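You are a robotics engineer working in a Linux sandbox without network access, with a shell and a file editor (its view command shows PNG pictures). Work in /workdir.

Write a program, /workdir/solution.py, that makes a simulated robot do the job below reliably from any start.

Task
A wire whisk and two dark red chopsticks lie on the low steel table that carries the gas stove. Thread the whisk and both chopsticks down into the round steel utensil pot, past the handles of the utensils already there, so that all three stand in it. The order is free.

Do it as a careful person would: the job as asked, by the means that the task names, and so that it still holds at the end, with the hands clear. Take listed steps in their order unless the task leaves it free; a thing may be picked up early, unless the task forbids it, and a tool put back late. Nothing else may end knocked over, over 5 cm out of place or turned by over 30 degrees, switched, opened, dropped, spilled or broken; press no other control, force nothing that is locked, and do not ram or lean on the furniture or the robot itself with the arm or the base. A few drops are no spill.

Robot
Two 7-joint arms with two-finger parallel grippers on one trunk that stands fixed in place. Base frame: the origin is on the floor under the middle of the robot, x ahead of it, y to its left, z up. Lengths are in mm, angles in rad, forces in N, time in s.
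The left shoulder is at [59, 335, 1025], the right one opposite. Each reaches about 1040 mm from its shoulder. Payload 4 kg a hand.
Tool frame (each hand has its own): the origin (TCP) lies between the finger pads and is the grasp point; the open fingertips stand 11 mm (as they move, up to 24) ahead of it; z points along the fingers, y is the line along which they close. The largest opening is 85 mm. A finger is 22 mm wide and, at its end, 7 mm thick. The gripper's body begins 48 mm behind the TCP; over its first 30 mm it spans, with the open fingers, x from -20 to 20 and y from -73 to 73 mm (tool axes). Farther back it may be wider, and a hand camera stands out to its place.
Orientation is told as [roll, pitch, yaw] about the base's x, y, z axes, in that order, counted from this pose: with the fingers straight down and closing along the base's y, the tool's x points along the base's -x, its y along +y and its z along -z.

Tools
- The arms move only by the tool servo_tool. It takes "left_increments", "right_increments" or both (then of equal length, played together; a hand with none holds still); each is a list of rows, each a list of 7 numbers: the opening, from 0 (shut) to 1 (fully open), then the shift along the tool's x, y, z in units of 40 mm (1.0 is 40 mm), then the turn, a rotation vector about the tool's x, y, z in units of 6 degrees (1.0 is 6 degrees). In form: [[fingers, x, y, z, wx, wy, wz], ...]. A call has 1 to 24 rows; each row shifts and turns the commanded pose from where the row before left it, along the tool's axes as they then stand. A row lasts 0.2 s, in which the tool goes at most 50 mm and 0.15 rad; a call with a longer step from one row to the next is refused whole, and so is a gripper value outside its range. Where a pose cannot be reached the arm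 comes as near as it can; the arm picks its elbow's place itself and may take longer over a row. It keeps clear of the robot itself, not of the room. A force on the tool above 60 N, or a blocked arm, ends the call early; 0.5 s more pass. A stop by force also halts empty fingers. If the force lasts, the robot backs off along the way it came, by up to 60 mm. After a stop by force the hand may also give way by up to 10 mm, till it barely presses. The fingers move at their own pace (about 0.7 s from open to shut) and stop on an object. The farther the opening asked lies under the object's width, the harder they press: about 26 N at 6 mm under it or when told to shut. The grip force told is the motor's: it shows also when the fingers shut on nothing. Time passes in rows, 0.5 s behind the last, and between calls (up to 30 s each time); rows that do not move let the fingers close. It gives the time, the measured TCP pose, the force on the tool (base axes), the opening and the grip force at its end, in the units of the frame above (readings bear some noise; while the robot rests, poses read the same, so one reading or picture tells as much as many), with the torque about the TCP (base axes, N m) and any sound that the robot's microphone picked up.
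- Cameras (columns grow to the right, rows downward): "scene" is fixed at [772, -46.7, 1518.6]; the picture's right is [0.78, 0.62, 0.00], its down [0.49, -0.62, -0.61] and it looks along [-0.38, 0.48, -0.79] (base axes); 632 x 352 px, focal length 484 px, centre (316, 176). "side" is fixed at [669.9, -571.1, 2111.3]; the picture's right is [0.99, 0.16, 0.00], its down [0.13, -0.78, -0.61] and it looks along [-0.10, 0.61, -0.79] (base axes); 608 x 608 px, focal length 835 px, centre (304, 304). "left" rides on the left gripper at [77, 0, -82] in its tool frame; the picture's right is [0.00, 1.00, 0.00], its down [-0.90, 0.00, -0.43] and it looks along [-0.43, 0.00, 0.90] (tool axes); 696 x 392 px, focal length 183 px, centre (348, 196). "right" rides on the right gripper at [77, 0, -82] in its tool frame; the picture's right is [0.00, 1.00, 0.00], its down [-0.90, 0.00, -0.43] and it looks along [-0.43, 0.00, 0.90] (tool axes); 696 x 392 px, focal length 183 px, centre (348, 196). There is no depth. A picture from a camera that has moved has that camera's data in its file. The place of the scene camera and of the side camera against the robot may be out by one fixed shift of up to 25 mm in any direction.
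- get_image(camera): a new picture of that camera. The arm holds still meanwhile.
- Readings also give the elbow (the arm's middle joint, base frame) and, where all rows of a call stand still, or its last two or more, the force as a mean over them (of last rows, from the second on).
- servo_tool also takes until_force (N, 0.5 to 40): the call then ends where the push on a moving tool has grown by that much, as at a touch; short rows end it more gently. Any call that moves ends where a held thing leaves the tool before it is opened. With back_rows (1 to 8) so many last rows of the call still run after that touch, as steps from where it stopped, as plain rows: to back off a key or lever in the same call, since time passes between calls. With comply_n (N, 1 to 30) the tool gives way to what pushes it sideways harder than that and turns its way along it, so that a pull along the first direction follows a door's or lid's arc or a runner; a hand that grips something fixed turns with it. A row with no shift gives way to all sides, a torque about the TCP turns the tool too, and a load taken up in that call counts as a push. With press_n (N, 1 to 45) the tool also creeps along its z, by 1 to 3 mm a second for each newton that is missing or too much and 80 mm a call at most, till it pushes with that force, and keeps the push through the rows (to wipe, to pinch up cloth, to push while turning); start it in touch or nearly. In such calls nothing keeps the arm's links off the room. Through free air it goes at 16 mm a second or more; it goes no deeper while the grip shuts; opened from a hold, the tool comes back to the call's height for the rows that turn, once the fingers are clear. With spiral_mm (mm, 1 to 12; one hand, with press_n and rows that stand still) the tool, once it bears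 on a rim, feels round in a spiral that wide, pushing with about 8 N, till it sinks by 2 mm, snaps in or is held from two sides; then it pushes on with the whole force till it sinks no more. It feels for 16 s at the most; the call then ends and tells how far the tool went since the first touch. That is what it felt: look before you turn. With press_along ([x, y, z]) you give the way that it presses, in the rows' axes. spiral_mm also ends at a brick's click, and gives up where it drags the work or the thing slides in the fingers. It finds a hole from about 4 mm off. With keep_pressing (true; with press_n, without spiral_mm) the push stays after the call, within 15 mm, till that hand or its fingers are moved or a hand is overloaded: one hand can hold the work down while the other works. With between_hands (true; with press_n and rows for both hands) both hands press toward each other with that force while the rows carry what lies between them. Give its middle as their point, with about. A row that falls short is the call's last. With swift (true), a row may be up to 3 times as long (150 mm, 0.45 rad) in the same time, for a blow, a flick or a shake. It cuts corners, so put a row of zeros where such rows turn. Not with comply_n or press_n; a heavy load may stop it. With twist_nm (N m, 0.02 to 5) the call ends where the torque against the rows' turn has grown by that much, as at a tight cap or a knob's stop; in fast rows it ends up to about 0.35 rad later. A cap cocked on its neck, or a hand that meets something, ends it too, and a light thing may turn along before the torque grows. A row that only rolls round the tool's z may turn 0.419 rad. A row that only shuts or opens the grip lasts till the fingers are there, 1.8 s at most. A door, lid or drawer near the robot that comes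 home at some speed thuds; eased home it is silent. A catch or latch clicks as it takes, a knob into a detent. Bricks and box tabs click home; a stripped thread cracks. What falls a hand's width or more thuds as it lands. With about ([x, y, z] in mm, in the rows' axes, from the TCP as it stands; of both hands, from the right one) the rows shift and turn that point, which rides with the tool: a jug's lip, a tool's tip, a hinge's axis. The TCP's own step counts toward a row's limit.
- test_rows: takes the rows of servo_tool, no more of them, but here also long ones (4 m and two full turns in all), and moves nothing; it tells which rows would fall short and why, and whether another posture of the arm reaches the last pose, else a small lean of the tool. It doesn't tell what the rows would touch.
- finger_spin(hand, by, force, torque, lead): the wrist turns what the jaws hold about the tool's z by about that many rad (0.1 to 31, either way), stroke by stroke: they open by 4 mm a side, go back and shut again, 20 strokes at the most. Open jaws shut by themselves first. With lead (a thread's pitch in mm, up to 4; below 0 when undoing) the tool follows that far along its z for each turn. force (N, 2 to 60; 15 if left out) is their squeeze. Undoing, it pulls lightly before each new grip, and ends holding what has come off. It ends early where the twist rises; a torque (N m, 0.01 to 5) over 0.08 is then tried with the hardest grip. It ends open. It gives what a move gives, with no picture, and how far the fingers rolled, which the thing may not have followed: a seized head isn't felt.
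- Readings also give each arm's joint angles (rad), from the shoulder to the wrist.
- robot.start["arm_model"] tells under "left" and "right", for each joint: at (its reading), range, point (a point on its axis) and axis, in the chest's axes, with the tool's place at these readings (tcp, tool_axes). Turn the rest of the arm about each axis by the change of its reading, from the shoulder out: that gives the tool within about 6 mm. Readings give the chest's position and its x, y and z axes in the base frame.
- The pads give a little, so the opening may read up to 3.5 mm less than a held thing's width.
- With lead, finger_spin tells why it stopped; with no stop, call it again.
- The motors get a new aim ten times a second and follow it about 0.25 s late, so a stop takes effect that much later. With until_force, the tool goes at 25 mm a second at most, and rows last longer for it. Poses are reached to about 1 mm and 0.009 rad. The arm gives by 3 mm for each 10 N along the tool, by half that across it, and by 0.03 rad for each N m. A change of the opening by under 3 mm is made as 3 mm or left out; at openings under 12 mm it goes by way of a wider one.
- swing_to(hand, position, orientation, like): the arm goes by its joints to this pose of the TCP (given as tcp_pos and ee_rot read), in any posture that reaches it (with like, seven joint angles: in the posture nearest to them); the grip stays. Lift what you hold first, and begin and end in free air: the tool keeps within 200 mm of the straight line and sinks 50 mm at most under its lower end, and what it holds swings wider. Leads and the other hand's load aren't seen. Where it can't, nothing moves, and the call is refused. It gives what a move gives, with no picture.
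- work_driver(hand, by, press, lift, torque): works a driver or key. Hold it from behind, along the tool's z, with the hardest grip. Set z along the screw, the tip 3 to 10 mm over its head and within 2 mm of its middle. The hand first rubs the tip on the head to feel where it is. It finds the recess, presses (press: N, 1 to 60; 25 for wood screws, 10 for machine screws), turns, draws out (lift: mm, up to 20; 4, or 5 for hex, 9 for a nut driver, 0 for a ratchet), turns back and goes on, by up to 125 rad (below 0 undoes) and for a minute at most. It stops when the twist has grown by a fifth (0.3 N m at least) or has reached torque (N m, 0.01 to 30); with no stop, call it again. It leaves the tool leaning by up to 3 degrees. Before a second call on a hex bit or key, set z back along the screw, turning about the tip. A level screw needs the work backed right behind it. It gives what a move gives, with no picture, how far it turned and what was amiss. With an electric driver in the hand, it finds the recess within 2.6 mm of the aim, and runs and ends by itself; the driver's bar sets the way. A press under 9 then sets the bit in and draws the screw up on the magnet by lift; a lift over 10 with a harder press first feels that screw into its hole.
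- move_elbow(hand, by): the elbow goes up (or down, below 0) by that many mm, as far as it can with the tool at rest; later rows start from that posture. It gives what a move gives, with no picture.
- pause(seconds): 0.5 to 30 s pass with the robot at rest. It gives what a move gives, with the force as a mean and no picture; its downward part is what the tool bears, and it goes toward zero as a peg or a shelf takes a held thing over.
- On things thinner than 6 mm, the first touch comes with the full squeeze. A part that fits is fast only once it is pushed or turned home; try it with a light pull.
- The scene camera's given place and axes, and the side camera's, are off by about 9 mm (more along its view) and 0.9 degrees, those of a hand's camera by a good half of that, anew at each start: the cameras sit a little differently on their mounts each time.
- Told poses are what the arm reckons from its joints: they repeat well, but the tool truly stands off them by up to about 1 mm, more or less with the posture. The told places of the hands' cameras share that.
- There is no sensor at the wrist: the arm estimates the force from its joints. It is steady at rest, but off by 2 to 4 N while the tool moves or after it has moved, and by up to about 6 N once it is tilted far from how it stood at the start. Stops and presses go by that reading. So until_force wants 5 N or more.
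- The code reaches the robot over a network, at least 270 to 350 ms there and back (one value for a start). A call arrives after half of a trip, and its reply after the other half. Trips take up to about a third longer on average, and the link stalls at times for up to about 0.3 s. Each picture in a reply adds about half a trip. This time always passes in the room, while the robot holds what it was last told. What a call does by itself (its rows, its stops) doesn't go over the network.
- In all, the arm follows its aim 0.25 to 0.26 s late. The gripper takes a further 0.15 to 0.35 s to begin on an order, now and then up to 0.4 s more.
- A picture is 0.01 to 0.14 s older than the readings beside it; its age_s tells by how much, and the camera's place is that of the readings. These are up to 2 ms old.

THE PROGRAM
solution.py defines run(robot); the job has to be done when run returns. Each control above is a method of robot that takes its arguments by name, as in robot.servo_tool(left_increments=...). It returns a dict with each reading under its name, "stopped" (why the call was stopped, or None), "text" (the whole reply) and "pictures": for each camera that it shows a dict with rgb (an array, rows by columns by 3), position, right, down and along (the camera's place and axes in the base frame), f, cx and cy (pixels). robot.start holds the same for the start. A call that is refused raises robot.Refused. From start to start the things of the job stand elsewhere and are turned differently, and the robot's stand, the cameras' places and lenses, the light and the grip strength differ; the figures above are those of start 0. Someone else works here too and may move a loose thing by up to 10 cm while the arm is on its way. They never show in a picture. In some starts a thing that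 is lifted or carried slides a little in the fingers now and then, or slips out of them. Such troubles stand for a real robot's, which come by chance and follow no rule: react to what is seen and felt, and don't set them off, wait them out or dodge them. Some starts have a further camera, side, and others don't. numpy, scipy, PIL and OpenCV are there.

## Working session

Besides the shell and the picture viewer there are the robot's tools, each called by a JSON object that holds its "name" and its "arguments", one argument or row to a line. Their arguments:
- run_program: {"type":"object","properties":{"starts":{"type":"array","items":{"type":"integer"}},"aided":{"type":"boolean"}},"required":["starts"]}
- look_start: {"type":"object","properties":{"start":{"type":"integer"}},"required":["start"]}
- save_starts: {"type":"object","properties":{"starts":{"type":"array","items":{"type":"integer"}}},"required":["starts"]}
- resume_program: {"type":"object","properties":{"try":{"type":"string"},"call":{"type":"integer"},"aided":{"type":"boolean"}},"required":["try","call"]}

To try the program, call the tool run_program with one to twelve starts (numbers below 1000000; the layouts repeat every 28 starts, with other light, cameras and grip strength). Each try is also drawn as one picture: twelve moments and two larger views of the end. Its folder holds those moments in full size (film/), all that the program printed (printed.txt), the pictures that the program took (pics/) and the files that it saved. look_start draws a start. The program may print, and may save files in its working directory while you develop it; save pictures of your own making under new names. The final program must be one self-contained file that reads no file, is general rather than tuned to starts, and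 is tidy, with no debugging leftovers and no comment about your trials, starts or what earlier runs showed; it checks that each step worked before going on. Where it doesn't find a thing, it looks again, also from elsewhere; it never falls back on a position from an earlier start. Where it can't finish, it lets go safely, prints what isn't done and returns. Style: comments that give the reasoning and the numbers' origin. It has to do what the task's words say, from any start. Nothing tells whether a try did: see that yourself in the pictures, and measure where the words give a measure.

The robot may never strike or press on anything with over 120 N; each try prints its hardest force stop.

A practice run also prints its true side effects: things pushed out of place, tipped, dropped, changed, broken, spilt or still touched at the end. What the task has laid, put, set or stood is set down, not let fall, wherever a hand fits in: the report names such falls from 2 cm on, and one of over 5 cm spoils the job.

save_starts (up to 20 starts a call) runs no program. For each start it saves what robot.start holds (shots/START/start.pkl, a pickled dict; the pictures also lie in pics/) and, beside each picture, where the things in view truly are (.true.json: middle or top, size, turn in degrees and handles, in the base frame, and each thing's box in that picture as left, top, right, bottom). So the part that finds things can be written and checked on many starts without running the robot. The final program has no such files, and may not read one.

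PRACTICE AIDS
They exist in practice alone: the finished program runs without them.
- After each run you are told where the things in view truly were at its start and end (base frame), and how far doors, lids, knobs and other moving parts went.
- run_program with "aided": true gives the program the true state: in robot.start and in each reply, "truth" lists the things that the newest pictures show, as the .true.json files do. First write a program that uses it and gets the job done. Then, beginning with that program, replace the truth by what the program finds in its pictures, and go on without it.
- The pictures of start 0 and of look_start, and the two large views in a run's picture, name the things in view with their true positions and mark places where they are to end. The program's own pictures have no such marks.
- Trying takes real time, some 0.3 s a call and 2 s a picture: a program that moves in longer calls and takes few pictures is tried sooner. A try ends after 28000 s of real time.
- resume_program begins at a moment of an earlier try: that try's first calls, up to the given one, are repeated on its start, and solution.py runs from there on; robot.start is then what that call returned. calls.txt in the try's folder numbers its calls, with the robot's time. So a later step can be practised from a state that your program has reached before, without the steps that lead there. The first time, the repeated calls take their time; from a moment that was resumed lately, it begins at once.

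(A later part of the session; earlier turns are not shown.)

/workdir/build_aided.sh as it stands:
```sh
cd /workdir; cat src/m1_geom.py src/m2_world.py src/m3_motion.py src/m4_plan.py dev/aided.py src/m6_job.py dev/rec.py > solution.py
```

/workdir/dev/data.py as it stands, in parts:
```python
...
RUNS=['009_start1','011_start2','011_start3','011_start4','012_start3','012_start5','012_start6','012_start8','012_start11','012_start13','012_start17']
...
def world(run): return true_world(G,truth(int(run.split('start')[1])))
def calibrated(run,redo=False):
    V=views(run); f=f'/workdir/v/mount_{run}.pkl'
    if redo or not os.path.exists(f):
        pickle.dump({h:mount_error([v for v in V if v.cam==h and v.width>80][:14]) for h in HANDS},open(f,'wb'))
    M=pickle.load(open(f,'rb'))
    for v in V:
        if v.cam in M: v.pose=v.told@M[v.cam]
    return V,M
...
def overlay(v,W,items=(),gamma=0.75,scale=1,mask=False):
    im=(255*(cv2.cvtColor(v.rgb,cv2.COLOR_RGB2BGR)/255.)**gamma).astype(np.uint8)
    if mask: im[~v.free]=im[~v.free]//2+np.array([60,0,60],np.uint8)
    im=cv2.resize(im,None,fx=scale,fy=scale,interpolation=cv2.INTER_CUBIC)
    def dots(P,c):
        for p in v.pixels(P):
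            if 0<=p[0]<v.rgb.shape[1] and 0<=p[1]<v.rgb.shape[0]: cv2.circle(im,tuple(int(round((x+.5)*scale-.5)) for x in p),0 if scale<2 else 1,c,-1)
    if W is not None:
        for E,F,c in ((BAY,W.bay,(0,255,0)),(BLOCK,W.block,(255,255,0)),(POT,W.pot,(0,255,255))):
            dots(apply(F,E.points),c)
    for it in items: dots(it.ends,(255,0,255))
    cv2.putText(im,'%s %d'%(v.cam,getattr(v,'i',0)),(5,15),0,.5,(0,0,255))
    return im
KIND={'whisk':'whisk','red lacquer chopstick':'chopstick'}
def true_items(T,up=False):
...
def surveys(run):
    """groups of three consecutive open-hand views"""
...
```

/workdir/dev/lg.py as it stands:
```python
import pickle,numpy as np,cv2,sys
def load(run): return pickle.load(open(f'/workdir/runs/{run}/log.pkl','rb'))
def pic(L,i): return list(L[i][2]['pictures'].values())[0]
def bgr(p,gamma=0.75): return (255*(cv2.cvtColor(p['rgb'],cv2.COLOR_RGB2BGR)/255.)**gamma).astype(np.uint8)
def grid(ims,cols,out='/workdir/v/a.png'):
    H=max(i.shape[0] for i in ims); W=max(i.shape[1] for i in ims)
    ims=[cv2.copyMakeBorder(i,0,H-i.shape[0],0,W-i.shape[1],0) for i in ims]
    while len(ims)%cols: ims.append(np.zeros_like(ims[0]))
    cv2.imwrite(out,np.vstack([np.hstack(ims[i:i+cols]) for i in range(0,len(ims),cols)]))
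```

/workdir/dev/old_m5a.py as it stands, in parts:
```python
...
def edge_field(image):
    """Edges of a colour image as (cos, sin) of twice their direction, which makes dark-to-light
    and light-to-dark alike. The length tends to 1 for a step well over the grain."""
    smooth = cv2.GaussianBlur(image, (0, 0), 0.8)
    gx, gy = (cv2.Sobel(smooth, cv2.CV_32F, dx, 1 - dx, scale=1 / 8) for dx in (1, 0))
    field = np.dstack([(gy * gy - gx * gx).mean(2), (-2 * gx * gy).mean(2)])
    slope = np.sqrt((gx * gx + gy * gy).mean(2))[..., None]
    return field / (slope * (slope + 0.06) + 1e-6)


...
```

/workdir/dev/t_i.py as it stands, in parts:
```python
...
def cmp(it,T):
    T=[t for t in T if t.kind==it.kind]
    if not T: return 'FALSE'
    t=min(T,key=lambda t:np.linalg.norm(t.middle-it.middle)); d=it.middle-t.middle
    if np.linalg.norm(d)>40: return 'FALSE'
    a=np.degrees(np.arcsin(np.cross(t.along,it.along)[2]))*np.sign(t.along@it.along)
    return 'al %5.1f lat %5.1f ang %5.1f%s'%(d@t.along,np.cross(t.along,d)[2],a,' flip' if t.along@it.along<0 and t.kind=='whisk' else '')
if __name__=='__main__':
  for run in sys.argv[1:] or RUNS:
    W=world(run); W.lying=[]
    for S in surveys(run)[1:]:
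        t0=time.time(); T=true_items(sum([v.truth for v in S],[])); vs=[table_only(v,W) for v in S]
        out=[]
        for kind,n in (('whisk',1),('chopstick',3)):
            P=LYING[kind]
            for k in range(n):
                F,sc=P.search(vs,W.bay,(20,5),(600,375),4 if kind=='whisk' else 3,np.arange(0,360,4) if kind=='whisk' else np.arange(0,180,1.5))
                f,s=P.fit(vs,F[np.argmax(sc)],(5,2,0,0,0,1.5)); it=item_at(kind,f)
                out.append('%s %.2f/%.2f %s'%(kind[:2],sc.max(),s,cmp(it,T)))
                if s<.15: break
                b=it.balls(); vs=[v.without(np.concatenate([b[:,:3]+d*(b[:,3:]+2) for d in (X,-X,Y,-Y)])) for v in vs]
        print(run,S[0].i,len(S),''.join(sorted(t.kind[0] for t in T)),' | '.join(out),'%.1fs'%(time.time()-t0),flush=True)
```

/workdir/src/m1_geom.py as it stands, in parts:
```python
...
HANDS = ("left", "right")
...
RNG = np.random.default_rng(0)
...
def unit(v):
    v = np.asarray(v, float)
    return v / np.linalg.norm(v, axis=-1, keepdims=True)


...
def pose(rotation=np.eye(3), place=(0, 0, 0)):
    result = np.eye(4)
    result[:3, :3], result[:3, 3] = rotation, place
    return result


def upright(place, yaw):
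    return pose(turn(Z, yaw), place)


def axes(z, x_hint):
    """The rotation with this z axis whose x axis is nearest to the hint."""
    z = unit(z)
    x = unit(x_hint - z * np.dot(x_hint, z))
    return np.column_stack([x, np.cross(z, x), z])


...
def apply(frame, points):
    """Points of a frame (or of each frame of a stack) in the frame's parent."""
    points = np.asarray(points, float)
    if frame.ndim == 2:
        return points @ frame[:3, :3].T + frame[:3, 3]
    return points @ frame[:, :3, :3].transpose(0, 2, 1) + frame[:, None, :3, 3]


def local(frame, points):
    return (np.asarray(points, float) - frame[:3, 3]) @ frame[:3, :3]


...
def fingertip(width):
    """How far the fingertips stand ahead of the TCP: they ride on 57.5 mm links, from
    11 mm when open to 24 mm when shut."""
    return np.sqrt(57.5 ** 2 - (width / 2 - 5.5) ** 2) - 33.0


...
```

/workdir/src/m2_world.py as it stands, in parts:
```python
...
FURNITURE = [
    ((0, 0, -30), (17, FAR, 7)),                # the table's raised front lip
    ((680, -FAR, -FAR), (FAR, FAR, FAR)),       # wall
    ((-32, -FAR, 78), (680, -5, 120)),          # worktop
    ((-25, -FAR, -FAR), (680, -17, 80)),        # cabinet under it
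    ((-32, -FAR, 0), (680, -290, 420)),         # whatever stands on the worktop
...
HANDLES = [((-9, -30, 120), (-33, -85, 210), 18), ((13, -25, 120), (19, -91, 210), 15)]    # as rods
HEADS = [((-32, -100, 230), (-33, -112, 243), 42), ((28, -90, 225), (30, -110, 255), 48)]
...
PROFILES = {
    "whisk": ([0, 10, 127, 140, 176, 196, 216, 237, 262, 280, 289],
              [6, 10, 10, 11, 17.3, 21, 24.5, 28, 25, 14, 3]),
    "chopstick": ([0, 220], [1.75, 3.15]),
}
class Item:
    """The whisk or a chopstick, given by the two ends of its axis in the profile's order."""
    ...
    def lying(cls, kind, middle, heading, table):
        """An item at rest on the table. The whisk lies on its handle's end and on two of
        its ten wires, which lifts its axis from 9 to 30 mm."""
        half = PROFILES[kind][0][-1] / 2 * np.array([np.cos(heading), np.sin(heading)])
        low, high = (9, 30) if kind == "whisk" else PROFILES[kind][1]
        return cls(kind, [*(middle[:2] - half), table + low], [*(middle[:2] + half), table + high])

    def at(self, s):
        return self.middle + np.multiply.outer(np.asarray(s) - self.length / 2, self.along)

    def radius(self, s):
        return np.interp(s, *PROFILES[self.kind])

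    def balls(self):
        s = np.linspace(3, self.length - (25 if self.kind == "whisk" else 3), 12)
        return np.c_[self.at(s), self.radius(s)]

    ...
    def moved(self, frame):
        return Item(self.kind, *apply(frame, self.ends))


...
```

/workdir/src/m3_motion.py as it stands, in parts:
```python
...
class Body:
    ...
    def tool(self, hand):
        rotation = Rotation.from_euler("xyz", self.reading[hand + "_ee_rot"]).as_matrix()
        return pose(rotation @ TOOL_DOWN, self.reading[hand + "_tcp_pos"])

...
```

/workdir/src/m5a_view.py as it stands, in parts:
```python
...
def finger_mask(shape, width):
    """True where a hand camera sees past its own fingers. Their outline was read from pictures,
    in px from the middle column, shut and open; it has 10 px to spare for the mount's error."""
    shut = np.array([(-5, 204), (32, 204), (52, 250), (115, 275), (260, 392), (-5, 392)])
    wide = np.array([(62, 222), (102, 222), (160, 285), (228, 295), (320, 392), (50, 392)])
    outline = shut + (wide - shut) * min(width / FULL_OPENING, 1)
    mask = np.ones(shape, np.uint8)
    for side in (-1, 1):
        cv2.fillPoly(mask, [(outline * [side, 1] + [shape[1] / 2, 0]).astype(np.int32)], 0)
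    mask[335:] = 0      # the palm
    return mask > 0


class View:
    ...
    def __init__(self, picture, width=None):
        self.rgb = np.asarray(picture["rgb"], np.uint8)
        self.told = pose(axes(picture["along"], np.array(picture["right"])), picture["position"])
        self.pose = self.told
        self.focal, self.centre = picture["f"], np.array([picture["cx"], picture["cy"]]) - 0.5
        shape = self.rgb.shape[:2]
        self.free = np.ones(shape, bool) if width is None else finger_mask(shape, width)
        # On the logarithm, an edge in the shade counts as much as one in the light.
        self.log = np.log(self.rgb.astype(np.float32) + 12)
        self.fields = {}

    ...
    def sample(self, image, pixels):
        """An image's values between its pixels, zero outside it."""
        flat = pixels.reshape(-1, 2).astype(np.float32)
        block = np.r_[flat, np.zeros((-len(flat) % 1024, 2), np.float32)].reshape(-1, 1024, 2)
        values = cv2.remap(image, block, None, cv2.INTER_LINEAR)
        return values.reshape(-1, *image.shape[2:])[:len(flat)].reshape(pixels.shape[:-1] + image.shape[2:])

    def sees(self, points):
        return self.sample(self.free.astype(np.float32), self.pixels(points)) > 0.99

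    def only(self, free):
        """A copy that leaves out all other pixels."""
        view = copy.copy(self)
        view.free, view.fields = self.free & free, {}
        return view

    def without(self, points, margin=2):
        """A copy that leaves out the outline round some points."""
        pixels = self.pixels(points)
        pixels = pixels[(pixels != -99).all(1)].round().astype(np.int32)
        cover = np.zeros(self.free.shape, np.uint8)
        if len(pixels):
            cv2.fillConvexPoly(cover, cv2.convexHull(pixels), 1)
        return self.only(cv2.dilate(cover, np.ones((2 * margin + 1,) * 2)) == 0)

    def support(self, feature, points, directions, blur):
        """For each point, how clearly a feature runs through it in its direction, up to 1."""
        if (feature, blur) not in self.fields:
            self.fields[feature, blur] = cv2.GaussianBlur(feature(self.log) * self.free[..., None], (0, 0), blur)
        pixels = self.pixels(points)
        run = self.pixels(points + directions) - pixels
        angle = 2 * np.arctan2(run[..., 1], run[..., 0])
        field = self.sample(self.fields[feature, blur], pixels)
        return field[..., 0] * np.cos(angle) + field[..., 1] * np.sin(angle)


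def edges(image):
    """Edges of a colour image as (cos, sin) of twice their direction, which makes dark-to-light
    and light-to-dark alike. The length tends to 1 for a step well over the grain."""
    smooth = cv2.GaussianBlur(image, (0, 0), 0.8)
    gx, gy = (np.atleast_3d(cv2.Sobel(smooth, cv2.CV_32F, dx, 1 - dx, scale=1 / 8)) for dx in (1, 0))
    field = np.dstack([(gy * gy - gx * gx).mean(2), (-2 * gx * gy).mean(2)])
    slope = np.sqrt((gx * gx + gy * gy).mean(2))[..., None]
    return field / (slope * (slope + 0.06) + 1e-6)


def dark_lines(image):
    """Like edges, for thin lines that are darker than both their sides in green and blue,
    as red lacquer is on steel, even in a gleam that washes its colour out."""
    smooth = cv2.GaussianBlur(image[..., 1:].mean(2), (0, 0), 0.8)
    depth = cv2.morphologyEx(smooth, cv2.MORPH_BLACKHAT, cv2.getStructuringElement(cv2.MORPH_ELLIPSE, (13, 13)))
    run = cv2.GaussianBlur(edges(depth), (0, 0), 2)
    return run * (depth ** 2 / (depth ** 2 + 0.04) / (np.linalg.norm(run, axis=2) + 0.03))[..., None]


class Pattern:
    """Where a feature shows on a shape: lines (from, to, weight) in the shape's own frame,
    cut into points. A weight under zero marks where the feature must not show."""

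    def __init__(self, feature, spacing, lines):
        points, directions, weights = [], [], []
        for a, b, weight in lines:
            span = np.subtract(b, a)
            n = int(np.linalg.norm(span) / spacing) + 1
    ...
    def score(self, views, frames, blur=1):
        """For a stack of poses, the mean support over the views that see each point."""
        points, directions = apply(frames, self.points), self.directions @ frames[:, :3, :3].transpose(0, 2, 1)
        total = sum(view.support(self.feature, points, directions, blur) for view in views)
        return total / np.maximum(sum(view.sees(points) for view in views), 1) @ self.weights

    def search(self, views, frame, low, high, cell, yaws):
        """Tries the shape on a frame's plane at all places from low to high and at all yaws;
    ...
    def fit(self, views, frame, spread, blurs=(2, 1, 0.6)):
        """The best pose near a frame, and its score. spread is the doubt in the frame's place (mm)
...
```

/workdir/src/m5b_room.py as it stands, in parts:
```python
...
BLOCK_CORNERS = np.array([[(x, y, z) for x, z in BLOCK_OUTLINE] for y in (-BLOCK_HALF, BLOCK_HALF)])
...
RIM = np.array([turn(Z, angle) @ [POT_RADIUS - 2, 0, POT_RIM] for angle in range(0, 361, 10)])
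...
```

```bash
cd /workdir; python3 - <<'E'
s=open('src/m5a_view.py').read()
a=s.index('    def sees(self'); b=s.index('    def support(')
s=s[:a]+'''    def sees(self, points):
        return self.sample(self.free, self.pixels(points)) > 0.99

    def without(self, solids):
        """A copy that leaves out what convex solids cover, each given by points on it."""
        cover = np.zeros(self.free.shape, np.uint8)
        for solid in solids:
            pixels = self.pixels(solid)
            pixels = pixels[(pixels != -99).all(1)].round().astype(np.int32)
            if len(pixels):
                cv2.fillConvexPoly(cover, cv2.convexHull(pixels), 1)
        view = copy.copy(self)
        view.free, view.fields = self.free * (cv2.dilate(cover, np.ones((5, 5))) == 0), {}
        return view

'''+s[b:]
s=s.replace("self.free = np.ones(shape, bool) if width is None else finger_mask(shape, width)","self.free = np.ones(shape, np.float32) if width is None else finger_mask(shape, width)")
s=s.replace("mask = np.ones(shape, np.uint8)","mask = np.ones(shape, np.float32)").replace("    return mask > 0\n","    return mask\n").replace('"""True where a hand camera','"""1 where a hand camera')
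a=s.index('        if (feature, blur) not in self.fields:'); b=s.index('def edges(')
s=s[:a]+'''        if (feature, blur) not in self.fields:
            self.fields[feature, blur] = np.dstack(
                [cv2.GaussianBlur(feature(self.log), (0, 0), blur) * self.free[..., None], self.free])
        pixels = self.pixels(points)
        run = self.pixels(points + directions) - pixels
        angle = 2 * np.arctan2(run[..., 1], run[..., 0])
        field = self.sample(self.fields[feature, blur], pixels)
        return field[..., 0] * np.cos(angle) + field[..., 1] * np.sin(angle), field[..., 2]


'''+s[b:]
s=s.replace('''how clearly a feature runs through it in its direction, up to 1."""''','''how clearly a feature runs through it in its direction (up to 1),
        and whether the view has the point at all."""''')
s=s.replace('''        total = sum(view.support(self.feature, points, directions, blur) for view in views)
        return total / np.maximum(sum(view.sees(points) for view in views), 1) @ self.weights
''','''        total, count = np.sum([view.support(self.feature, points, directions, blur) for view in views], 0)
        return total / np.maximum(count, 1) @ self.weights
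''')
a=s.index('def dark_lines('); b=s.index('class Pattern')
s=s[:a]+'''def red_lines(image):
    """Like edges, for thin red lines. The mix of the channels is zero on grey steel at any
    brightness and nearly so on wood; lacquer gives 0.6, and still 0.1 in a gleam."""
    red = cv2.GaussianBlur(image @ np.float32([1, -1.8, 0.8]), (0, 0), 1.8)
    xx, yy, xy = (cv2.Sobel(red, cv2.CV_32F, dx, 2 - dx, scale=1 / 4) for dx in (2, 0, 1))
    field = np.dstack([xx - yy, 2 * xy])
    return field / (np.linalg.norm(field, axis=2, keepdims=True) + 0.01)


'''+s[b:]
s=s.replace("gx, gy = (np.atleast_3d(cv2.Sobel(smooth, cv2.CV_32F, dx, 1 - dx, scale=1 / 8)) for dx in (1, 0))","gx, gy = (cv2.Sobel(smooth, cv2.CV_32F, dx, 1 - dx, scale=1 / 8) for dx in (1, 0))")
open('src/m5a_view.py','w').write(s)
s=open('src/m2_world.py').read()
s=s.replace('''([0, 10, 127, 140, 176, 196, 216, 237, 262, 280, 289],
              [6, 10, 10, 11, 17.3, 21, 24.5, 28, 25, 14, 3])''','''([0, 13, 120, 130, 176, 196, 216, 237, 262, 280, 289],
              [6, 10, 10, 7, 17, 21, 24.5, 28, 25, 14, 3])''')
open('src/m2_world.py','w').write(s)
E
cat > src/m5c_items.py <<'E'


# ---------------------------------------------------------------- finding the items

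def lengthwise(item, stations, share, beside, weight):
    """Lines along an item, at a share of its radius plus some mm to the side (along y)."""
    points = item.at(stations) + np.outer(item.radius(stations) * share + beside, Y)
    return [(a, b, weight) for a, b in zip(points, points[1:])]


def crosswise(item, s, weight):
    return [(item.at(s) - Y * item.radius(s), item.at(s) + Y * item.radius(s), weight)]


def lying_pattern(kind):
    """A chopstick is a red line that goes no farther. The whisk is filled with edges that run
    along it, its handle's gleams and its wires, and has bare table round it."""
    item = Item.lying(kind, np.zeros(2), 0, 0)
    if kind == "chopstick":
        return Pattern(red_lines, 4, [line for stations, weight in (([0, 220], 1), ([-12, -1], -1), ([221, 232], -1))
                                      for line in lengthwise(item, stations, 0, 0, weight)])
    handle, wires = [16, 116], [140, 176, 216, 237, 262, 280]
    lines = crosswise(item, 13, 2) + crosswise(item, 124, 2) + crosswise(item, 284, 2)
    for side in (-1, 1):
        lines += lengthwise(item, handle, side * 0.9, 0, 1) + lengthwise(item, handle, side * 0.3, 0, 0.5)
        lines += lengthwise(item, wires, side * 0.9, 0, 1) + lengthwise(item, wires, side * 0.4, 0, 0.5)
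        lines += lengthwise(item, handle, side, side * 12, -0.7) + lengthwise(item, wires, side, side * 7, -1)
        lines += lengthwise(item, [-12, 8], 0, side * 7, -1) + lengthwise(item, [292, 310], 0, side * 10, -1)
    return Pattern(edges, 8, lines)


LYING = {kind: lying_pattern(kind) for kind in PROFILES}


def box_points(low, high):
    return np.stack(np.meshgrid(*np.linspace(low, high, 12).T), -1).reshape(-1, 3)


def ball_points(balls):
    return np.concatenate([balls[:, :3] + way * balls[:, 3:] for way in np.r_[np.eye(3), -np.eye(3)]])


def solids(world):
    """What stands round the bay's bare table, and the slit at its side."""
    window = (-100, -250, 0), (700, 600, 200)
    boxes = [np.clip(box, *window) for box in FURNITURE if box[0][2] < 200] + [((0, -20, 0), (680, 5, 0))]
    return ([apply(world.bay, box_points(*box)) for box in boxes]
            + [apply(world.block, BLOCK_CORNERS.reshape(-1, 3)), apply(world.pot, np.r_[RIM, RIM * [1, 1, 0]])]
            + [apply(world.pot, ball_points(np.array([(*a, r), (*b, r)]))) for a, b, r in HANDLES + HEADS])


def item_at(kind, frame):
    return Item.lying(kind, np.zeros(2), 0, 0).moved(frame)
E
cd dev; python3 - <<'E'
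s=open('t_i.py').read()
a=s.index("if __name__")
s=s[:a]+'''if __name__=='__main__':
  for run in sys.argv[1:] or RUNS:
    W=world(run); W.lying=[]
    for S in surveys(run)[1:]:
        t0=time.time(); T=true_items(sum([v.truth for v in S],[])); vs=[v.without(solids(W)[-6:]) for v in S]
        out=[]
        for kind,n in (('chopstick',3),('whisk',1)):
            P=LYING[kind]
            if kind=='whisk': vs=[v.without(solids(W)) for v in vs]
            for k in range(n):
                F,sc=P.search(vs,W.bay,(20,5),(600,375),4 if kind=='whisk' else 3,np.arange(0,360,4) if kind=='whisk' else np.arange(0,180,1.5))
                f,s=P.fit(vs,F[np.argmax(sc)],(5,2,0,0,0,1.5)); it=item_at(kind,f)
                out.append('%s %.2f/%.2f %s'%(kind[:2],sc.max(),s,cmp(it,T)))
                if s<.2: break
                vs=[v.without([ball_points(it.balls()+[0,0,0,2])]) for v in vs]
        print(run[4:],S[0].i,len(S),''.join(sorted(t.kind[0] for t in T)),' | '.join(out).replace('  ',' '),flush=True)
'''
open('t_i.py','w').write(s)
E
sed -i 's/im\[~v.free\]=im\[~v.free\]/im[v.free==0]=im[v.free==0]/' data.py
python3 t_i.py 011_start2 011_start3 011_start4 012_start3 012_start5 012_start11 > /tmp/a.txt & python3 t_i.py 012_start6 012_start8 012_start13 012_start17; wait; cat /tmp/a.txt
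```

```text
start6 66 3 ccw ch 0.52/0.67 al 11.2 lat -0.6 ang -0.2 | ch 0.36/0.50 al  8.2 lat -3.2 ang -0.1 | ch 0.06/0.08 FALSE | wh 0.25/0.25 al -4.8 lat -5.5 ang -0.6
start6 86 3 ccw ch 0.55/0.68 al  9.5 lat -0.3 ang  0.1 | ch 0.38/0.51 al 12.0 lat -3.4 ang  0.0 | ch 0.07/0.10 FALSE | wh 0.27/0.31 al -1.9 lat  2.7 ang -0.5
start6 115 3 ccw ch 0.56/0.69 al  8.5 lat -0.2 ang  0.1 | ch 0.37/0.51 al  9.2 lat -3.2 ang -0.1 | ch 0.07/0.09 FALSE | wh 0.23/0.28 al  0.5 lat  2.4 ang -0.4
start6 159 3 cc ch 0.57/0.69 al  7.8 lat -0.2 ang  0.1 | ch 0.37/0.51 al  6.8 lat -3.0 ang -0.1 | ch 0.06/0.07 FALSE | wh 0.11/0.11 FALSE
start6 181 3 cc ch 0.57/0.69 al  9.4 lat -0.3 ang  0.1 | ch 0.34/0.45 al  9.7 lat -2.4 ang -0.1 | ch 0.06/0.08 FALSE | wh 0.11/0.13 FALSE
start6 223 3 c ch 0.56/0.69 al  8.5 lat -0.2 ang  0.1 | ch 0.21/0.34 FALSE | ch 0.07/0.10 FALSE | wh 0.12/0.11 FALSE
start6 246 3 c ch 0.57/0.70 al  9.3 lat -0.2 ang  0.0 | ch 0.21/0.33 FALSE | ch 0.07/0.09 FALSE | wh 0.12/0.12 FALSE
start6 290 3  ch 0.09/0.12 FALSE | wh 0.13/0.12 FALSE
start8 67 3 ccw ch 0.33/0.44 al  8.2 lat -1.0 ang  0.5 | ch 0.31/0.44 al  5.1 lat  0.7 ang  0.1 | ch 0.07/0.07 FALSE | wh 0.22/0.25 al -5.6 lat -0.3 ang -1.4
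start8 94 3 ccw ch 0.34/0.45 al 10.6 lat -0.7 ang  0.5 | ch 0.31/0.45 al  1.6 lat  0.5 ang  0.0 | ch 0.06/0.08 FALSE | wh 0.22/0.26 al  0.8 lat  1.7 ang  0.3
start8 121 3 ccw ch 0.41/0.55 al 13.4 lat -1.1 ang  0.2 | ch 0.38/0.52 al  8.5 lat  0.9 ang  0.0 | ch 0.08/0.10 FALSE | wh 0.20/0.24 al -2.9 lat -7.2 ang  4.9
start8 157 3 cc ch 0.41/0.55 al  6.6 lat -1.4 ang  0.2 | ch 0.38/0.53 al  8.6 lat  0.9 ang  0.1 | ch 0.08/0.10 FALSE | wh 0.14/0.14 FALSE
start8 198 3 c ch 0.38/0.52 al  6.9 lat -1.5 ang  0.2 | ch 0.25/0.34 FALSE | ch 0.09/0.09 FALSE | wh 0.14/0.14 FALSE
start8 225 3 c ch 0.37/0.50 al  4.1 lat -0.5 ang  0.2 | ch 0.15/0.25 FALSE | ch 0.07/0.08 FALSE | wh 0.13/0.13 FALSE
start8 266 3  ch 0.24/0.36 FALSE | ch 0.09/0.11 FALSE | wh 0.14/0.14 FALSE
start13 66 3 ccw ch 0.45/0.56 al  9.2 lat -0.8 ang -0.0 | ch 0.45/0.62 al  8.2 lat  1.6 ang -0.4 | ch 0.12/0.16 FALSE | wh 0.21/0.29 al  2.6 lat  3.1 ang  0.4
start13 110 3 cc ch 0.44/0.55 al  8.4 lat -0.8 ang -0.3 | ch 0.44/0.61 al  5.8 lat  1.6 ang -0.5 | ch 0.12/0.15 FALSE | wh 0.12/0.11 FALSE
start13 149 3 c ch 0.43/0.60 al  5.4 lat  1.6 ang -0.2 | ch 0.27/0.37 FALSE | ch 0.11/0.12 FALSE | wh 0.12/0.11 FALSE
start13 172 3 c ch 0.46/0.61 al  6.0 lat  1.1 ang  0.1 | ch 0.26/0.37 FALSE | ch 0.10/0.12 FALSE | wh 0.11/0.11 FALSE
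start13 215 3  ch 0.19/0.24 FALSE | ch 0.10/0.13 FALSE | wh 0.12/0.12 FALSE
start17 50 3 ccw ch 0.45/0.55 al  1.9 lat -1.2 ang -0.0 | ch 0.44/0.59 al  4.5 lat -1.1 ang  0.0 | ch 0.07/0.08 FALSE | wh 0.21/0.27 al -6.7 lat  0.8 ang  3.0
start17 91 3 cc ch 0.44/0.59 al  7.1 lat -1.0 ang  0.1 | ch 0.42/0.51 al  1.0 lat -1.5 ang -0.0 | ch 0.06/0.07 FALSE | wh 0.12/0.12 FALSE
start17 138 3 c ch 0.44/0.59 al  5.5 lat -1.2 ang  0.1 | ch 0.22/0.33 FALSE | ch 0.05/0.08 FALSE | wh 0.12/0.12 FALSE
start17 164 3 c ch 0.42/0.59 al  9.1 lat -1.2 ang  0.3 | ch 0.23/0.33 FALSE | ch 0.06/0.07 FALSE | wh 0.12/0.12 FALSE
start17 210 3  ch 0.23/0.28 FALSE | ch 0.14/0.32 FALSE | ch 0.06/0.08 FALSE | wh 0.12/0.12 FALSE
start2 65 3 ccw ch 0.40/0.47 al  8.7 lat -0.7 ang  0.0 | ch 0.38/0.50 al  7.5 lat  0.4 ang -0.3 | ch 0.07/0.08 FALSE | wh 0.25/0.28 al -5.9 lat  0.7 ang  0.2
start2 111 3 cc ch 0.41/0.48 al  8.9 lat -0.8 ang -0.0 | ch 0.38/0.49 al  8.1 lat  0.4 ang -0.1 | ch 0.08/0.09 FALSE | wh 0.12/0.11 FALSE
start2 153 3 c ch 0.41/0.49 al  8.9 lat -0.7 ang -0.1 | ch 0.23/0.38 FALSE | ch 0.09/0.12 FALSE | wh 0.12/0.11 FALSE
start2 194 3  ch 0.20/0.33 FALSE | ch 0.10/0.23 FALSE | ch 0.07/0.08 FALSE | wh 0.11/0.10 FALSE
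start3 58 3 ccw ch 0.46/0.57 al  0.9 lat -1.2 ang -0.2 | ch 0.44/0.61 al  5.0 lat -0.3 ang -0.2 | ch 0.09/0.09 FALSE | wh 0.23/0.28 al  0.6 lat -0.7 ang  0.8
start3 95 3 cc ch 0.47/0.58 al  1.9 lat -1.1 ang -0.2 | ch 0.44/0.62 al  4.6 lat -0.3 ang  0.1 | ch 0.11/0.14 FALSE | wh 0.12/0.12 FALSE
start3 134 3 c ch 0.45/0.62 al  6.6 lat -0.2 ang -0.1 | ch 0.18/0.32 FALSE | ch 0.09/0.11 FALSE | wh 0.12/0.12 FALSE
start4 68 3 ccw ch 0.30/0.40 al  1.5 lat -0.0 ang  0.1 | ch 0.23/0.32 al 11.8 lat  0.6 ang  0.3 | ch 0.05/0.08 FALSE | wh 0.22/0.24 al  2.1 lat -1.1 ang  1.0
start4 115 3 cc ch 0.40/0.53 al  4.4 lat  0.9 ang -0.1 | ch 0.36/0.49 al  5.9 lat  1.9 ang  0.3 | ch 0.10/0.10 FALSE | wh 0.12/0.13 FALSE
start4 157 3 c ch 0.42/0.55 al  5.8 lat  1.3 ang -0.1 | ch 0.26/0.37 FALSE | ch 0.07/0.07 FALSE | wh 0.11/0.12 FALSE
start4 202 3  ch 0.26/0.37 FALSE | ch 0.15/0.25 FALSE | ch 0.06/0.06 FALSE | wh 0.11/0.12 FALSE
start3 58 3 ccw ch 0.44/0.61 al  5.6 lat -0.7 ang -0.3 | ch 0.42/0.57 al  0.1 lat -2.1 ang -0.4 | ch 0.09/0.06 FALSE | wh 0.25/0.29 al -0.3 lat -0.4 ang -0.1
start3 88 3 ccw ch 0.44/0.60 al  6.3 lat -0.7 ang -0.3 | ch 0.43/0.57 al  1.0 lat -1.9 ang -0.4 | ch 0.09/0.11 FALSE | wh 0.27/0.31 al -0.8 lat -1.1 ang  1.1
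start3 125 3 cc ch 0.44/0.57 al  0.6 lat -1.9 ang -0.2 | ch 0.43/0.60 al  5.4 lat -0.6 ang -0.5 | ch 0.09/0.09 FALSE | wh 0.12/0.13 FALSE
start3 168 2 c ch 0.45/0.61 al  2.2 lat  0.9 ang  0.7 | ch 0.28/0.37 FALSE | ch 0.07/0.10 FALSE | wh 0.13/0.12 FALSE
start3 191 3 c ch 0.46/0.63 al  6.7 lat -0.9 ang -0.3 | ch 0.22/0.32 FALSE | ch 0.09/0.12 FALSE | wh 0.13/0.14 FALSE
start3 235 2  ch 0.26/0.36 FALSE | ch 0.08/0.09 FALSE | wh 0.13/0.12 FALSE
start5 64 3 ccw ch 0.48/0.62 al 10.7 lat  3.5 ang  0.0 | ch 0.45/0.58 al  8.4 lat -0.7 ang  0.1 | ch 0.10/0.14 FALSE | wh 0.26/0.26 al -1.5 lat -0.4 ang  1.0
start5 106 3 cc ch 0.48/0.62 al 10.8 lat  3.4 ang  0.1 | ch 0.45/0.56 al  8.5 lat -0.9 ang  0.2 | ch 0.08/0.05 FALSE | wh 0.12/0.13 FALSE
start5 149 3 c ch 0.45/0.56 al  9.6 lat -0.7 ang  0.2 | ch 0.22/0.31 FALSE | ch 0.08/0.10 FALSE | wh 0.13/0.15 FALSE
start5 176 3 c ch 0.24/0.32 al  8.8 lat -0.5 ang  0.1 | ch 0.12/0.22 FALSE | ch 0.05/0.05 FALSE | wh 0.12/0.11 FALSE
start5 219 3  ch 0.24/0.32 FALSE | ch 0.09/0.13 FALSE | wh 0.13/0.13 FALSE
start11 63 3 ccw ch 0.45/0.59 al  7.0 lat -0.6 ang  0.4 | ch 0.38/0.52 al  2.2 lat  0.2 ang  0.1 | ch 0.06/0.07 FALSE | wh 0.25/0.29 al -1.3 lat -2.1 ang  2.1
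start11 108 3 cc ch 0.44/0.58 al  8.0 lat -0.4 ang  0.3 | ch 0.37/0.50 al  5.7 lat  0.2 ang -0.1 | ch 0.05/0.07 FALSE | wh 0.11/0.13 FALSE
start11 147 3 c ch 0.44/0.58 al  8.0 lat -0.4 ang  0.3 | ch 0.24/0.36 FALSE | ch 0.05/0.06 FALSE | wh 0.12/0.13 FALSE
start11 170 3 c ch 0.34/0.50 al  6.9 lat -0.3 ang -0.2 | ch 0.26/0.39 FALSE | ch 0.06/0.07 FALSE | wh 0.13/0.13 FALSE
start11 211 3  ch 0.22/0.33 FALSE | ch 0.05/0.06 FALSE | wh 0.13/0.13 FALSE
```

```bash
cd /workdir/dev; cat > t_t.py <<'E'
from data import *
from t_i import cmp
it0=Item.lying('chopstick',np.zeros(2),0,0)
def pat(r):
    L=[]
    for side in (-1,1): L+=lengthwise(it0,[1,219],0,side*r,1)+lengthwise(it0,[-10,-1],0,side*r,-1)+lengthwise(it0,[221,230],0,side*r,-1)
    return Pattern(edges,4,L)
E_=pat(2.7)
def profile(vs,it):
    s=np.arange(-25,246,1.); y=np.arange(-9,9.1,1.)
    g=it.at(s)[None]+y[:,None,None]*unit(np.cross(Z,it.along)); tot=0;n=0
    for v in vs:
        L=v.sample(v.log,v.pixels(g)); seen=v.sees(g).all(0)
        d=L[[0,1,-2,-1]].mean(0)-L
        tot=tot+d.sum(0)*seen[:,None]; n=n+seen
    return s,tot/np.where(n>0,n,np.nan)[:,None]
rows=[]
for run in RUNS[1:]:
    W=world(run); V,M=calibrated(run)
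    groups=[('S',S) for S in surveys(run)[1:]]+[('P',[v]) for v in V if v.cam in HANDS and (abs(v.width-20)<2 or v.width<1)]
    for tag,S in groups:
        vs=[v.without(solids(W)[-6:]) for v in S]
        for t in true_items(sum([v.truth for v in S],[])):
            if t.kind=='whisk': continue
            if tag=='P' and np.linalg.norm(t.at(200)-S[0].tool[:3,3])>135: continue
            F=pose(axes(Z,t.along),t.middle*[1,1,0]+[0,0,680])@upright([RNG.uniform(-8,8),RNG.uniform(-3,3),0],RNG.uniform(-1,1))
            f,s1=LYING['chopstick'].fit(vs,F,(5,2,0,0,0,1.5))
            f,s2=E_.fit(vs,f,(8,.5,0,0,0,.2),(1,.6)); it=item_at('chopstick',f)
            s,p=profile(vs,it)
            with np.errstate(all='ignore'):
                a,b=np.nanmean(p[(s>10)&(s<80)],0),np.nanmean(p[(s>140)&(s<210)],0)
            d=it.middle-t.middle
            rows.append((tag=='P',d@t.along,np.cross(t.along,d)[2],b[1]/a[1],(b[1]-b[0])/(a[1]-a[0]),s1,s2))
            if abs(rows[-1][1])>4 or not rows[-1][3]>1.2 or not rows[-1][4]>1.2: print(run,tag,S[0].i,np.round(rows[-1][1:],2))
R=np.array(rows)
for k in (0,1):
    r=R[R[:,0]==k][:,1:]; print(len(r)); print(np.nanpercentile(r,[0,5,50,95,100],axis=0).round(2))
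E
python3 t_t.py 2>&1 | grep -v Warn
```

```text
  a,b=np.nanmean(p[(s>10)&(s<80)],0),np.nanmean(p[(s>140)&(s<210)],0)
011_start2 S 65 [ 0.73 -0.68  1.39  1.01  0.47  0.65]
011_start2 S 111 [ 0.7  -0.7   1.31  0.93  0.49  0.65]
011_start2 S 153 [ 1.05 -0.66  1.33  0.91  0.49  0.65]
011_start2 P 124 [-0.76 -0.3   1.55  1.02  0.52  0.36]
011_start2 P 165 [-0.85 -0.45  1.19  1.05  0.77  0.69]
011_start3 S 58 [-1.47 -1.03  1.28  0.91  0.57  0.69]
011_start3 S 95 [-1.75 -1.35  1.18  0.84  0.58  0.69]
011_start3 P 108 [-1.73 -0.78  1.34  1.2   0.76  0.71]
011_start4 S 68 [0.65 0.39 1.48 0.82 0.32 0.61]
011_start4 S 68 [0.53 0.09 1.13 0.68 0.4  0.53]
011_start4 S 115 [-0.58  1.65  1.26  0.96  0.49  0.67]
011_start4 S 115 [0.14 0.92 1.3  1.12 0.53 0.68]
011_start4 S 157 [0.07 0.78 1.16 1.04 0.54 0.67]
011_start4 P 126 [-1.26  0.59  2.01  1.    0.72  0.54]
011_start4 P 168 [-1.06  0.89  1.12  1.37  0.74  0.68]
012_start3 S 58 [-1.91 -2.17  1.3   0.92  0.57  0.68]
012_start3 S 88 [-1.74 -2.06  1.25  0.93  0.57  0.68]
012_start3 S 125 [-1.55 -1.52  1.29  0.94  0.57  0.68]
012_start3 P 142 [-0.5  -0.87  1.04  1.03  0.78  0.65]
012_start3 P 178 [20.89 -1.31  1.1   1.13  0.65  0.45]
012_start5 S 64 [-0.89 -1.2   1.15  1.18  0.57  0.69]
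012_start5 S 64 [0.45 3.69 0.51 2.69 0.62 0.47]
012_start5 S 106 [0.61 3.65 0.56 2.73 0.62 0.46]
012_start5 P 164 [2.01 0.06 0.99 1.08 0.65 0.64]
012_start5 P 192 [-1.73 -1.28  1.19  1.36  0.74  0.71]
012_start6 S 86 [ 1.61 -0.18  1.05  1.68  0.68  0.34]
012_start6 S 115 [ 1.8  -0.16  1.16  1.7   0.68  0.35]
012_start6 S 159 [ 1.76 -0.01  1.1   1.69  0.69  0.34]
012_start6 S 181 [ 1.31 -0.12  1.12  1.68  0.69  0.35]
012_start6 S 223 [ 1.31 -0.04  1.17  1.66  0.69  0.35]
012_start8 S 94 [0.44 0.63 1.1  0.82 0.45 0.53]
012_start11 S 63 [-0.88 -0.02  1.38  0.9   0.52  0.68]
012_start11 S 108 [-1.13  0.1   1.36  0.97  0.5   0.69]
012_start13 P 121 [ 2.91 -0.51  1.3   1.13  0.74  0.7 ]
012_start13 P 188 [11.22 -1.04  0.77  1.62  0.75  0.64]
012_start17 S 50 [ 0.49 -1.52  1.18  1.01  0.55  0.65]
012_start17 P 105 [ 1.12 -2.04  0.65  0.65  0.66  0.65]
012_start17 P 151 [-1.96  0.13   nan   nan  0.41  0.3 ]
012_start17 P 177 [-0.93 -1.57  0.95  1.26  0.7   0.76]
69
[[-2.79 -3.24  0.51  0.68  0.32  0.34]
 [-2.28 -2.62  1.1   0.86  0.44  0.35]
 [-0.11 -0.66  1.33  1.66  0.56  0.66]
 [ 1.79  1.78  2.18  5.68  0.68  0.7 ]
 [ 3.3   3.69  4.29  7.51  0.69  0.74]]
19
[[-2.98 -2.09  0.65  0.65  0.41  0.3 ]
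 [-2.37 -2.05  0.75  0.95  0.51  0.35]
 [-0.93 -0.45  1.23  1.23  0.74  0.66]
 [12.19  0.94  2.01  1.62  0.77  0.75]
 [20.89  1.39  2.01  1.62  0.78  0.76]]
```

```bash
cd /workdir/dev; cat > t_t2.py <<'E'
from data import *
def widths(vs,it,spans):
    out=[]
    y=np.arange(-9,9.1,.5)
    for v in vs:
        row=[]
        for a,b in spans:
            g=it.at(np.arange(a,b,1.5))[None]+y[:,None,None]*unit(np.cross(Z,it.along))
            seen=v.sees(g).all(0)
            if seen.mean()<.5: row.append([np.nan]*4); continue
            L=v.sample(v.rgb.astype(np.float32),v.pixels(g))[:,seen]
            bg=np.linspace(L[:3].mean(0),L[-3:].mean(0),len(y))
            d=(1-L/bg).mean(1)
            r=[]
            for p in (d[:,1], d[:,1]-d[:,0], np.linalg.norm(d,axis=1), 2*d[:,1]-d[:,0]):
                p=np.maximum(p,0); r.append(np.clip((p/p.max()-.4)/.2,0,1).sum()*.5)
            row.append(r)
        out.append(row)
    return np.array(out)
rows=[]
for run in RUNS[1:]:
    W=world(run); V,M=calibrated(run)
    groups=[('S',S) for S in surveys(run)[1:]]+[('P',[v]) for v in V if v.cam in HANDS and (abs(v.width-20)<2 or v.width<1)]
    for tag,S in groups:
        vs=[v.without(solids(W)[-6:]) for v in S]
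        for t in true_items(sum([v.truth for v in S],[])):
            if t.kind=='whisk': continue
            if tag=='P' and np.linalg.norm(t.at(200)-S[0].tool[:3,3])>135: continue
            F=pose(axes(Z,t.along),t.middle*[1,1,0]+[0,0,680])
            f,s1=LYING['chopstick'].fit(vs,F,(0,2,0,0,0,1)); it=item_at('chopstick',f)
            w=widths(vs,it,((5,70),(150,215)))
            r=np.nanmean(w[:,1]-w[:,0],0)
            rows.append((tag=='P',*r))
            if not r.min()>.3 or tag=='P': print(run,tag,S[0].i,r.round(1),np.nanmean(w,0)[:,3].round(1))
R=np.array(rows)
for k in (0,1):
    r=R[R[:,0]==k][:,1:]; print(len(r)); print(np.nanpercentile(r,[0,5,50,95,100],axis=0).round(2))
E
python3 t_t2.py 2>&1 | grep -v "Warn\|nanmean"
```

```text
011_start2 S 65 [2.9 0.1 2.9 2.8] [4.1 6.9]
011_start2 S 111 [3.  0.1 3.  2.9] [4.1 7. ]
011_start2 S 153 [0.8 0.9 0.8 0.3] [4.6 4.9]
011_start2 P 124 [nan nan nan nan] [5.2 nan]
011_start2 P 165 [1.8 1.2 1.8 2. ] [4.7 6.7]
011_start3 P 108 [1.9 1.5 1.5 2.2] [4.6 6.8]
011_start4 S 68 [0.6 0.3 0.7 0.6] [5.3 5.8]
011_start4 S 68 [-0.2  0.7 -0.3  0.5] [5.9 6.5]
011_start4 P 126 [2.2 1.4 2.3 2. ] [4.2 6.2]
011_start4 P 126 [0.2 0.6 0.  0.7] [5.4 6.2]
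011_start4 P 168 [2.3 1.  2.3 2.2] [4.7 6.9]
012_start3 P 142 [2.  1.6 1.9 1.9] [5.  6.9]
012_start3 P 178 [nan nan nan nan] [nan 8.7]
012_start3 P 208 [2.  1.2 2.1 1.8] [4.3 6.1]
012_start5 P 164 [3.9 2.1 4.  3.9] [6.  9.8]
012_start5 P 192 [1.7 1.7 1.7 1.8] [4.7 6.5]
012_start6 S 66 [ 2.7 -0.1  2.4  1.9] [7.3 9.3]
012_start6 S 86 [-0.2  0.9 -1.   1.1] [8.2 9.3]
012_start6 S 115 [-0.1  0.8 -1.2  0.7] [8.5 9.3]
012_start6 S 159 [-0.5  0.6 -1.3  0.7] [8.6 9.3]
012_start6 S 181 [-0.5  0.7 -0.9  0.6] [8.7 9.2]
012_start6 S 223 [-0.9  0.8 -1.1  1. ] [8.3 9.3]
012_start6 S 246 [ 0.2  0.3  0.  -0.4] [8.9 8.5]
012_start8 P 168 [2.2 1.2 2.4 1.8] [4.5 6.3]
012_start11 P 119 [2.  1.  2.  1.8] [4.7 6.5]
012_start13 P 121 [1.8 1.7 1.5 1.9] [4.4 6.3]
012_start13 P 159 [2.1 0.8 2.1 2. ] [5.1 7.1]
012_start13 P 188 [4.  2.1 4.2 3.2] [3.6 6.8]
012_start17 P 105 [-1.1  1.5 -1.2 -0.9] [4.6 3.7]
012_start17 P 151 [nan nan nan nan] [nan 7.7]
012_start17 P 177 [1.7 2.1 1.4 1.9] [4.2 6. ]
69
[[-0.88 -0.11 -1.27 -0.4 ]
 [-0.21  0.28 -0.98  0.48]
 [ 1.59  1.16  1.65  1.6 ]
 [ 2.4   1.92  2.43  2.62]
 [ 2.96  2.3   2.95  3.14]]
19
[[-1.12  0.61 -1.19 -0.91]
 [-0.16  0.73 -0.28  0.31]
 [ 1.97  1.44  1.98  1.9 ]
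 [ 3.9   2.1   4.03  3.39]
 [ 3.97  2.14  4.22  3.87]]
```

```bash
cd /workdir/dev; cat >> data.py <<'E'
def held(run):
    """(view, true item in base frame, lower end first)"""
    V,M=calibrated(run); out=[]; L=load(run)
    for v in V:
        if v.cam not in HANDS or not (3<v.width<8 or 30<v.width<55) or v.i<30: continue
        kind='whisk' if v.width>20 else 'chopstick'
        T=[t for t in v.truth if KIND.get(t['name'])==kind]
        for j in (1,2):
            if v.i+j<len(L) and L[v.i+j][0]=='get_image': T+=[t for t in L[v.i+j][2]['truth'] if KIND.get(t['name'])==kind]
        T=[t for t in T if np.linalg.norm(local(v.tool,t['centre'])-[55,0,40])<80]
        if not T: continue
        t=min(T,key=lambda t:abs(local(v.tool,t['centre'])[1])); c=np.array(t['centre'])
        a=unit(c-t['handles'][0]) if kind=='whisk' else unit(apply(v.tool,[-7,0,20.5])-c)
        l=PROFILES[kind][0][-1]
        out.append((v,Item(kind,c-a*l/2,c+a*l/2)))
    return out
E
cat > t_w.py <<'E'
from data import *
ims=[]
for run in RUNS[1:]:
    H=[(v,t) for v,t in held(run) if t.kind=='whisk']
    for v,t in H[1:2]+H[:1]*(run in('012_start3','012_start8')):
        im=overlay(v,None,scale=1.5); s=np.r_[np.arange(0,290,10)]
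        for side in (-1,1):
            for p in v.pixels(t.at(s)+np.outer(t.radius(s)*side,v.tool[:3,1])): cv2.circle(im,tuple(np.round((p+.5)*1.5-.5).astype(int).tolist()),1,(0,0,255),-1)
        ims.append(im[:500,412:632])
grid(ims[:12],6)
E
python3 t_w.py
```

```text
(no output)
```

View /workdir/v/a.png

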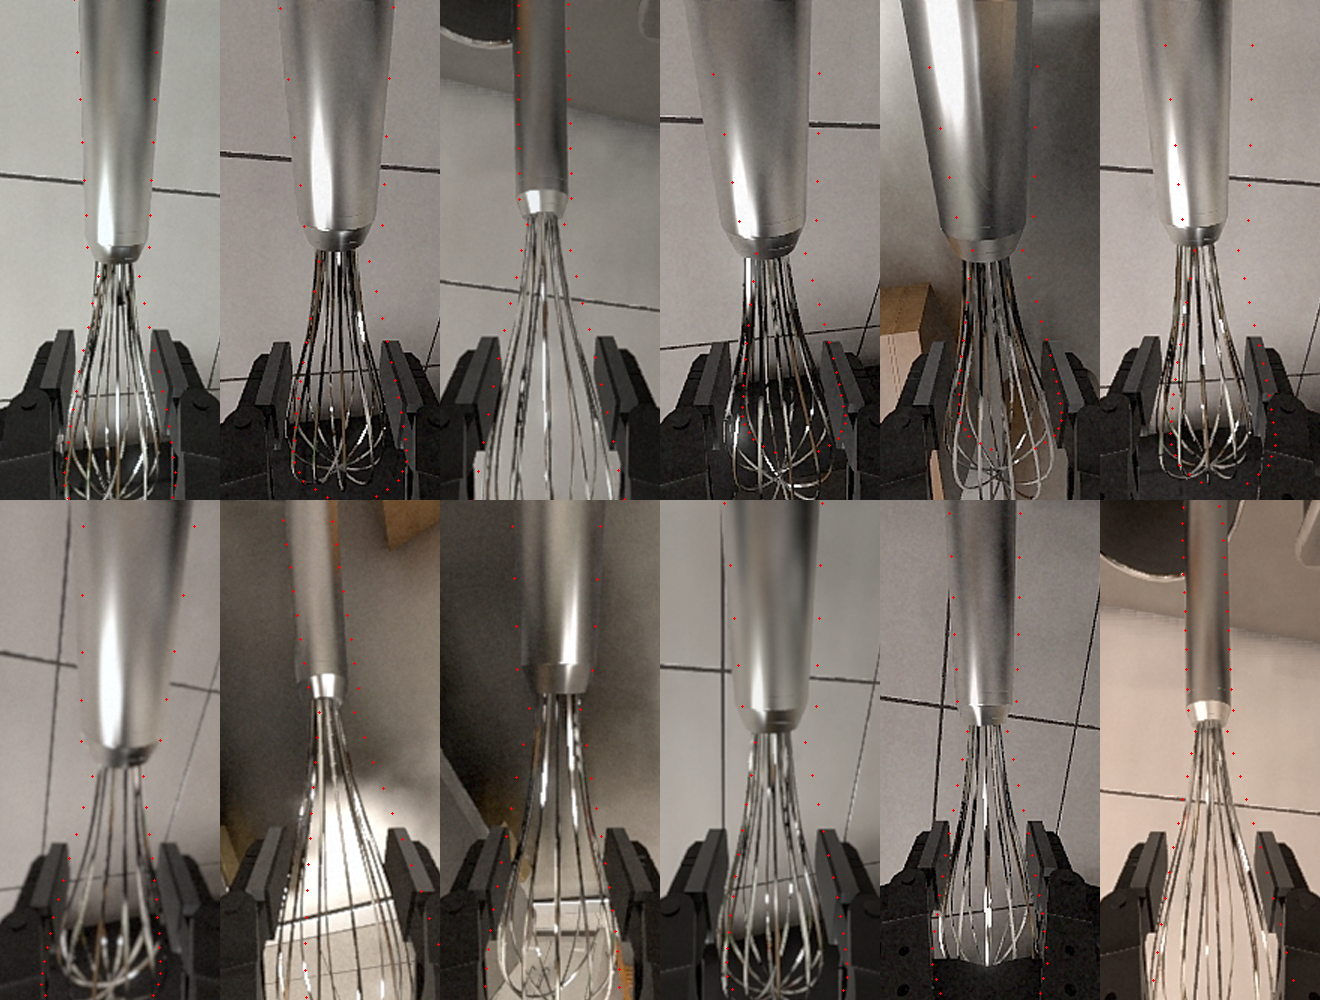

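```bash
cd /workdir/dev; cat > t_g.py <<'E'
from data import *
ims=[]
for run in ('011_start2','012_start5'):
    V,M=calibrated(run)
    for h in HANDS:
        S=[v for v in V if v.cam==h and v.width>84]
        im=np.median([v.rgb for v in S],0); v=S[0]
        im=(255*(im[...,::-1]/255)**.5).astype(np.uint8)
        im=cv2.resize(im,None,fx=4,fy=4,interpolation=cv2.INTER_CUBIC)
        w=v.width; tip=fingertip(w)
        for x in (-11,11):
            for y in (-w/2-7,-w/2,w/2,w/2+7):
                for z in (tip,tip-37.5):
                    p=v.pixels(apply(v.tool,[[x,y,z]]))[0]; cv2.circle(im,tuple(np.round((p+.5)*4-.5).astype(int).tolist()),2,(0,0,255),-1)
        ims.append(np.hstack([im[880:1320,920:1240],im[880:1320,1544:1864]]))
grid(ims,2)
E
python3 t_g.py
```

```text
(no output)
```

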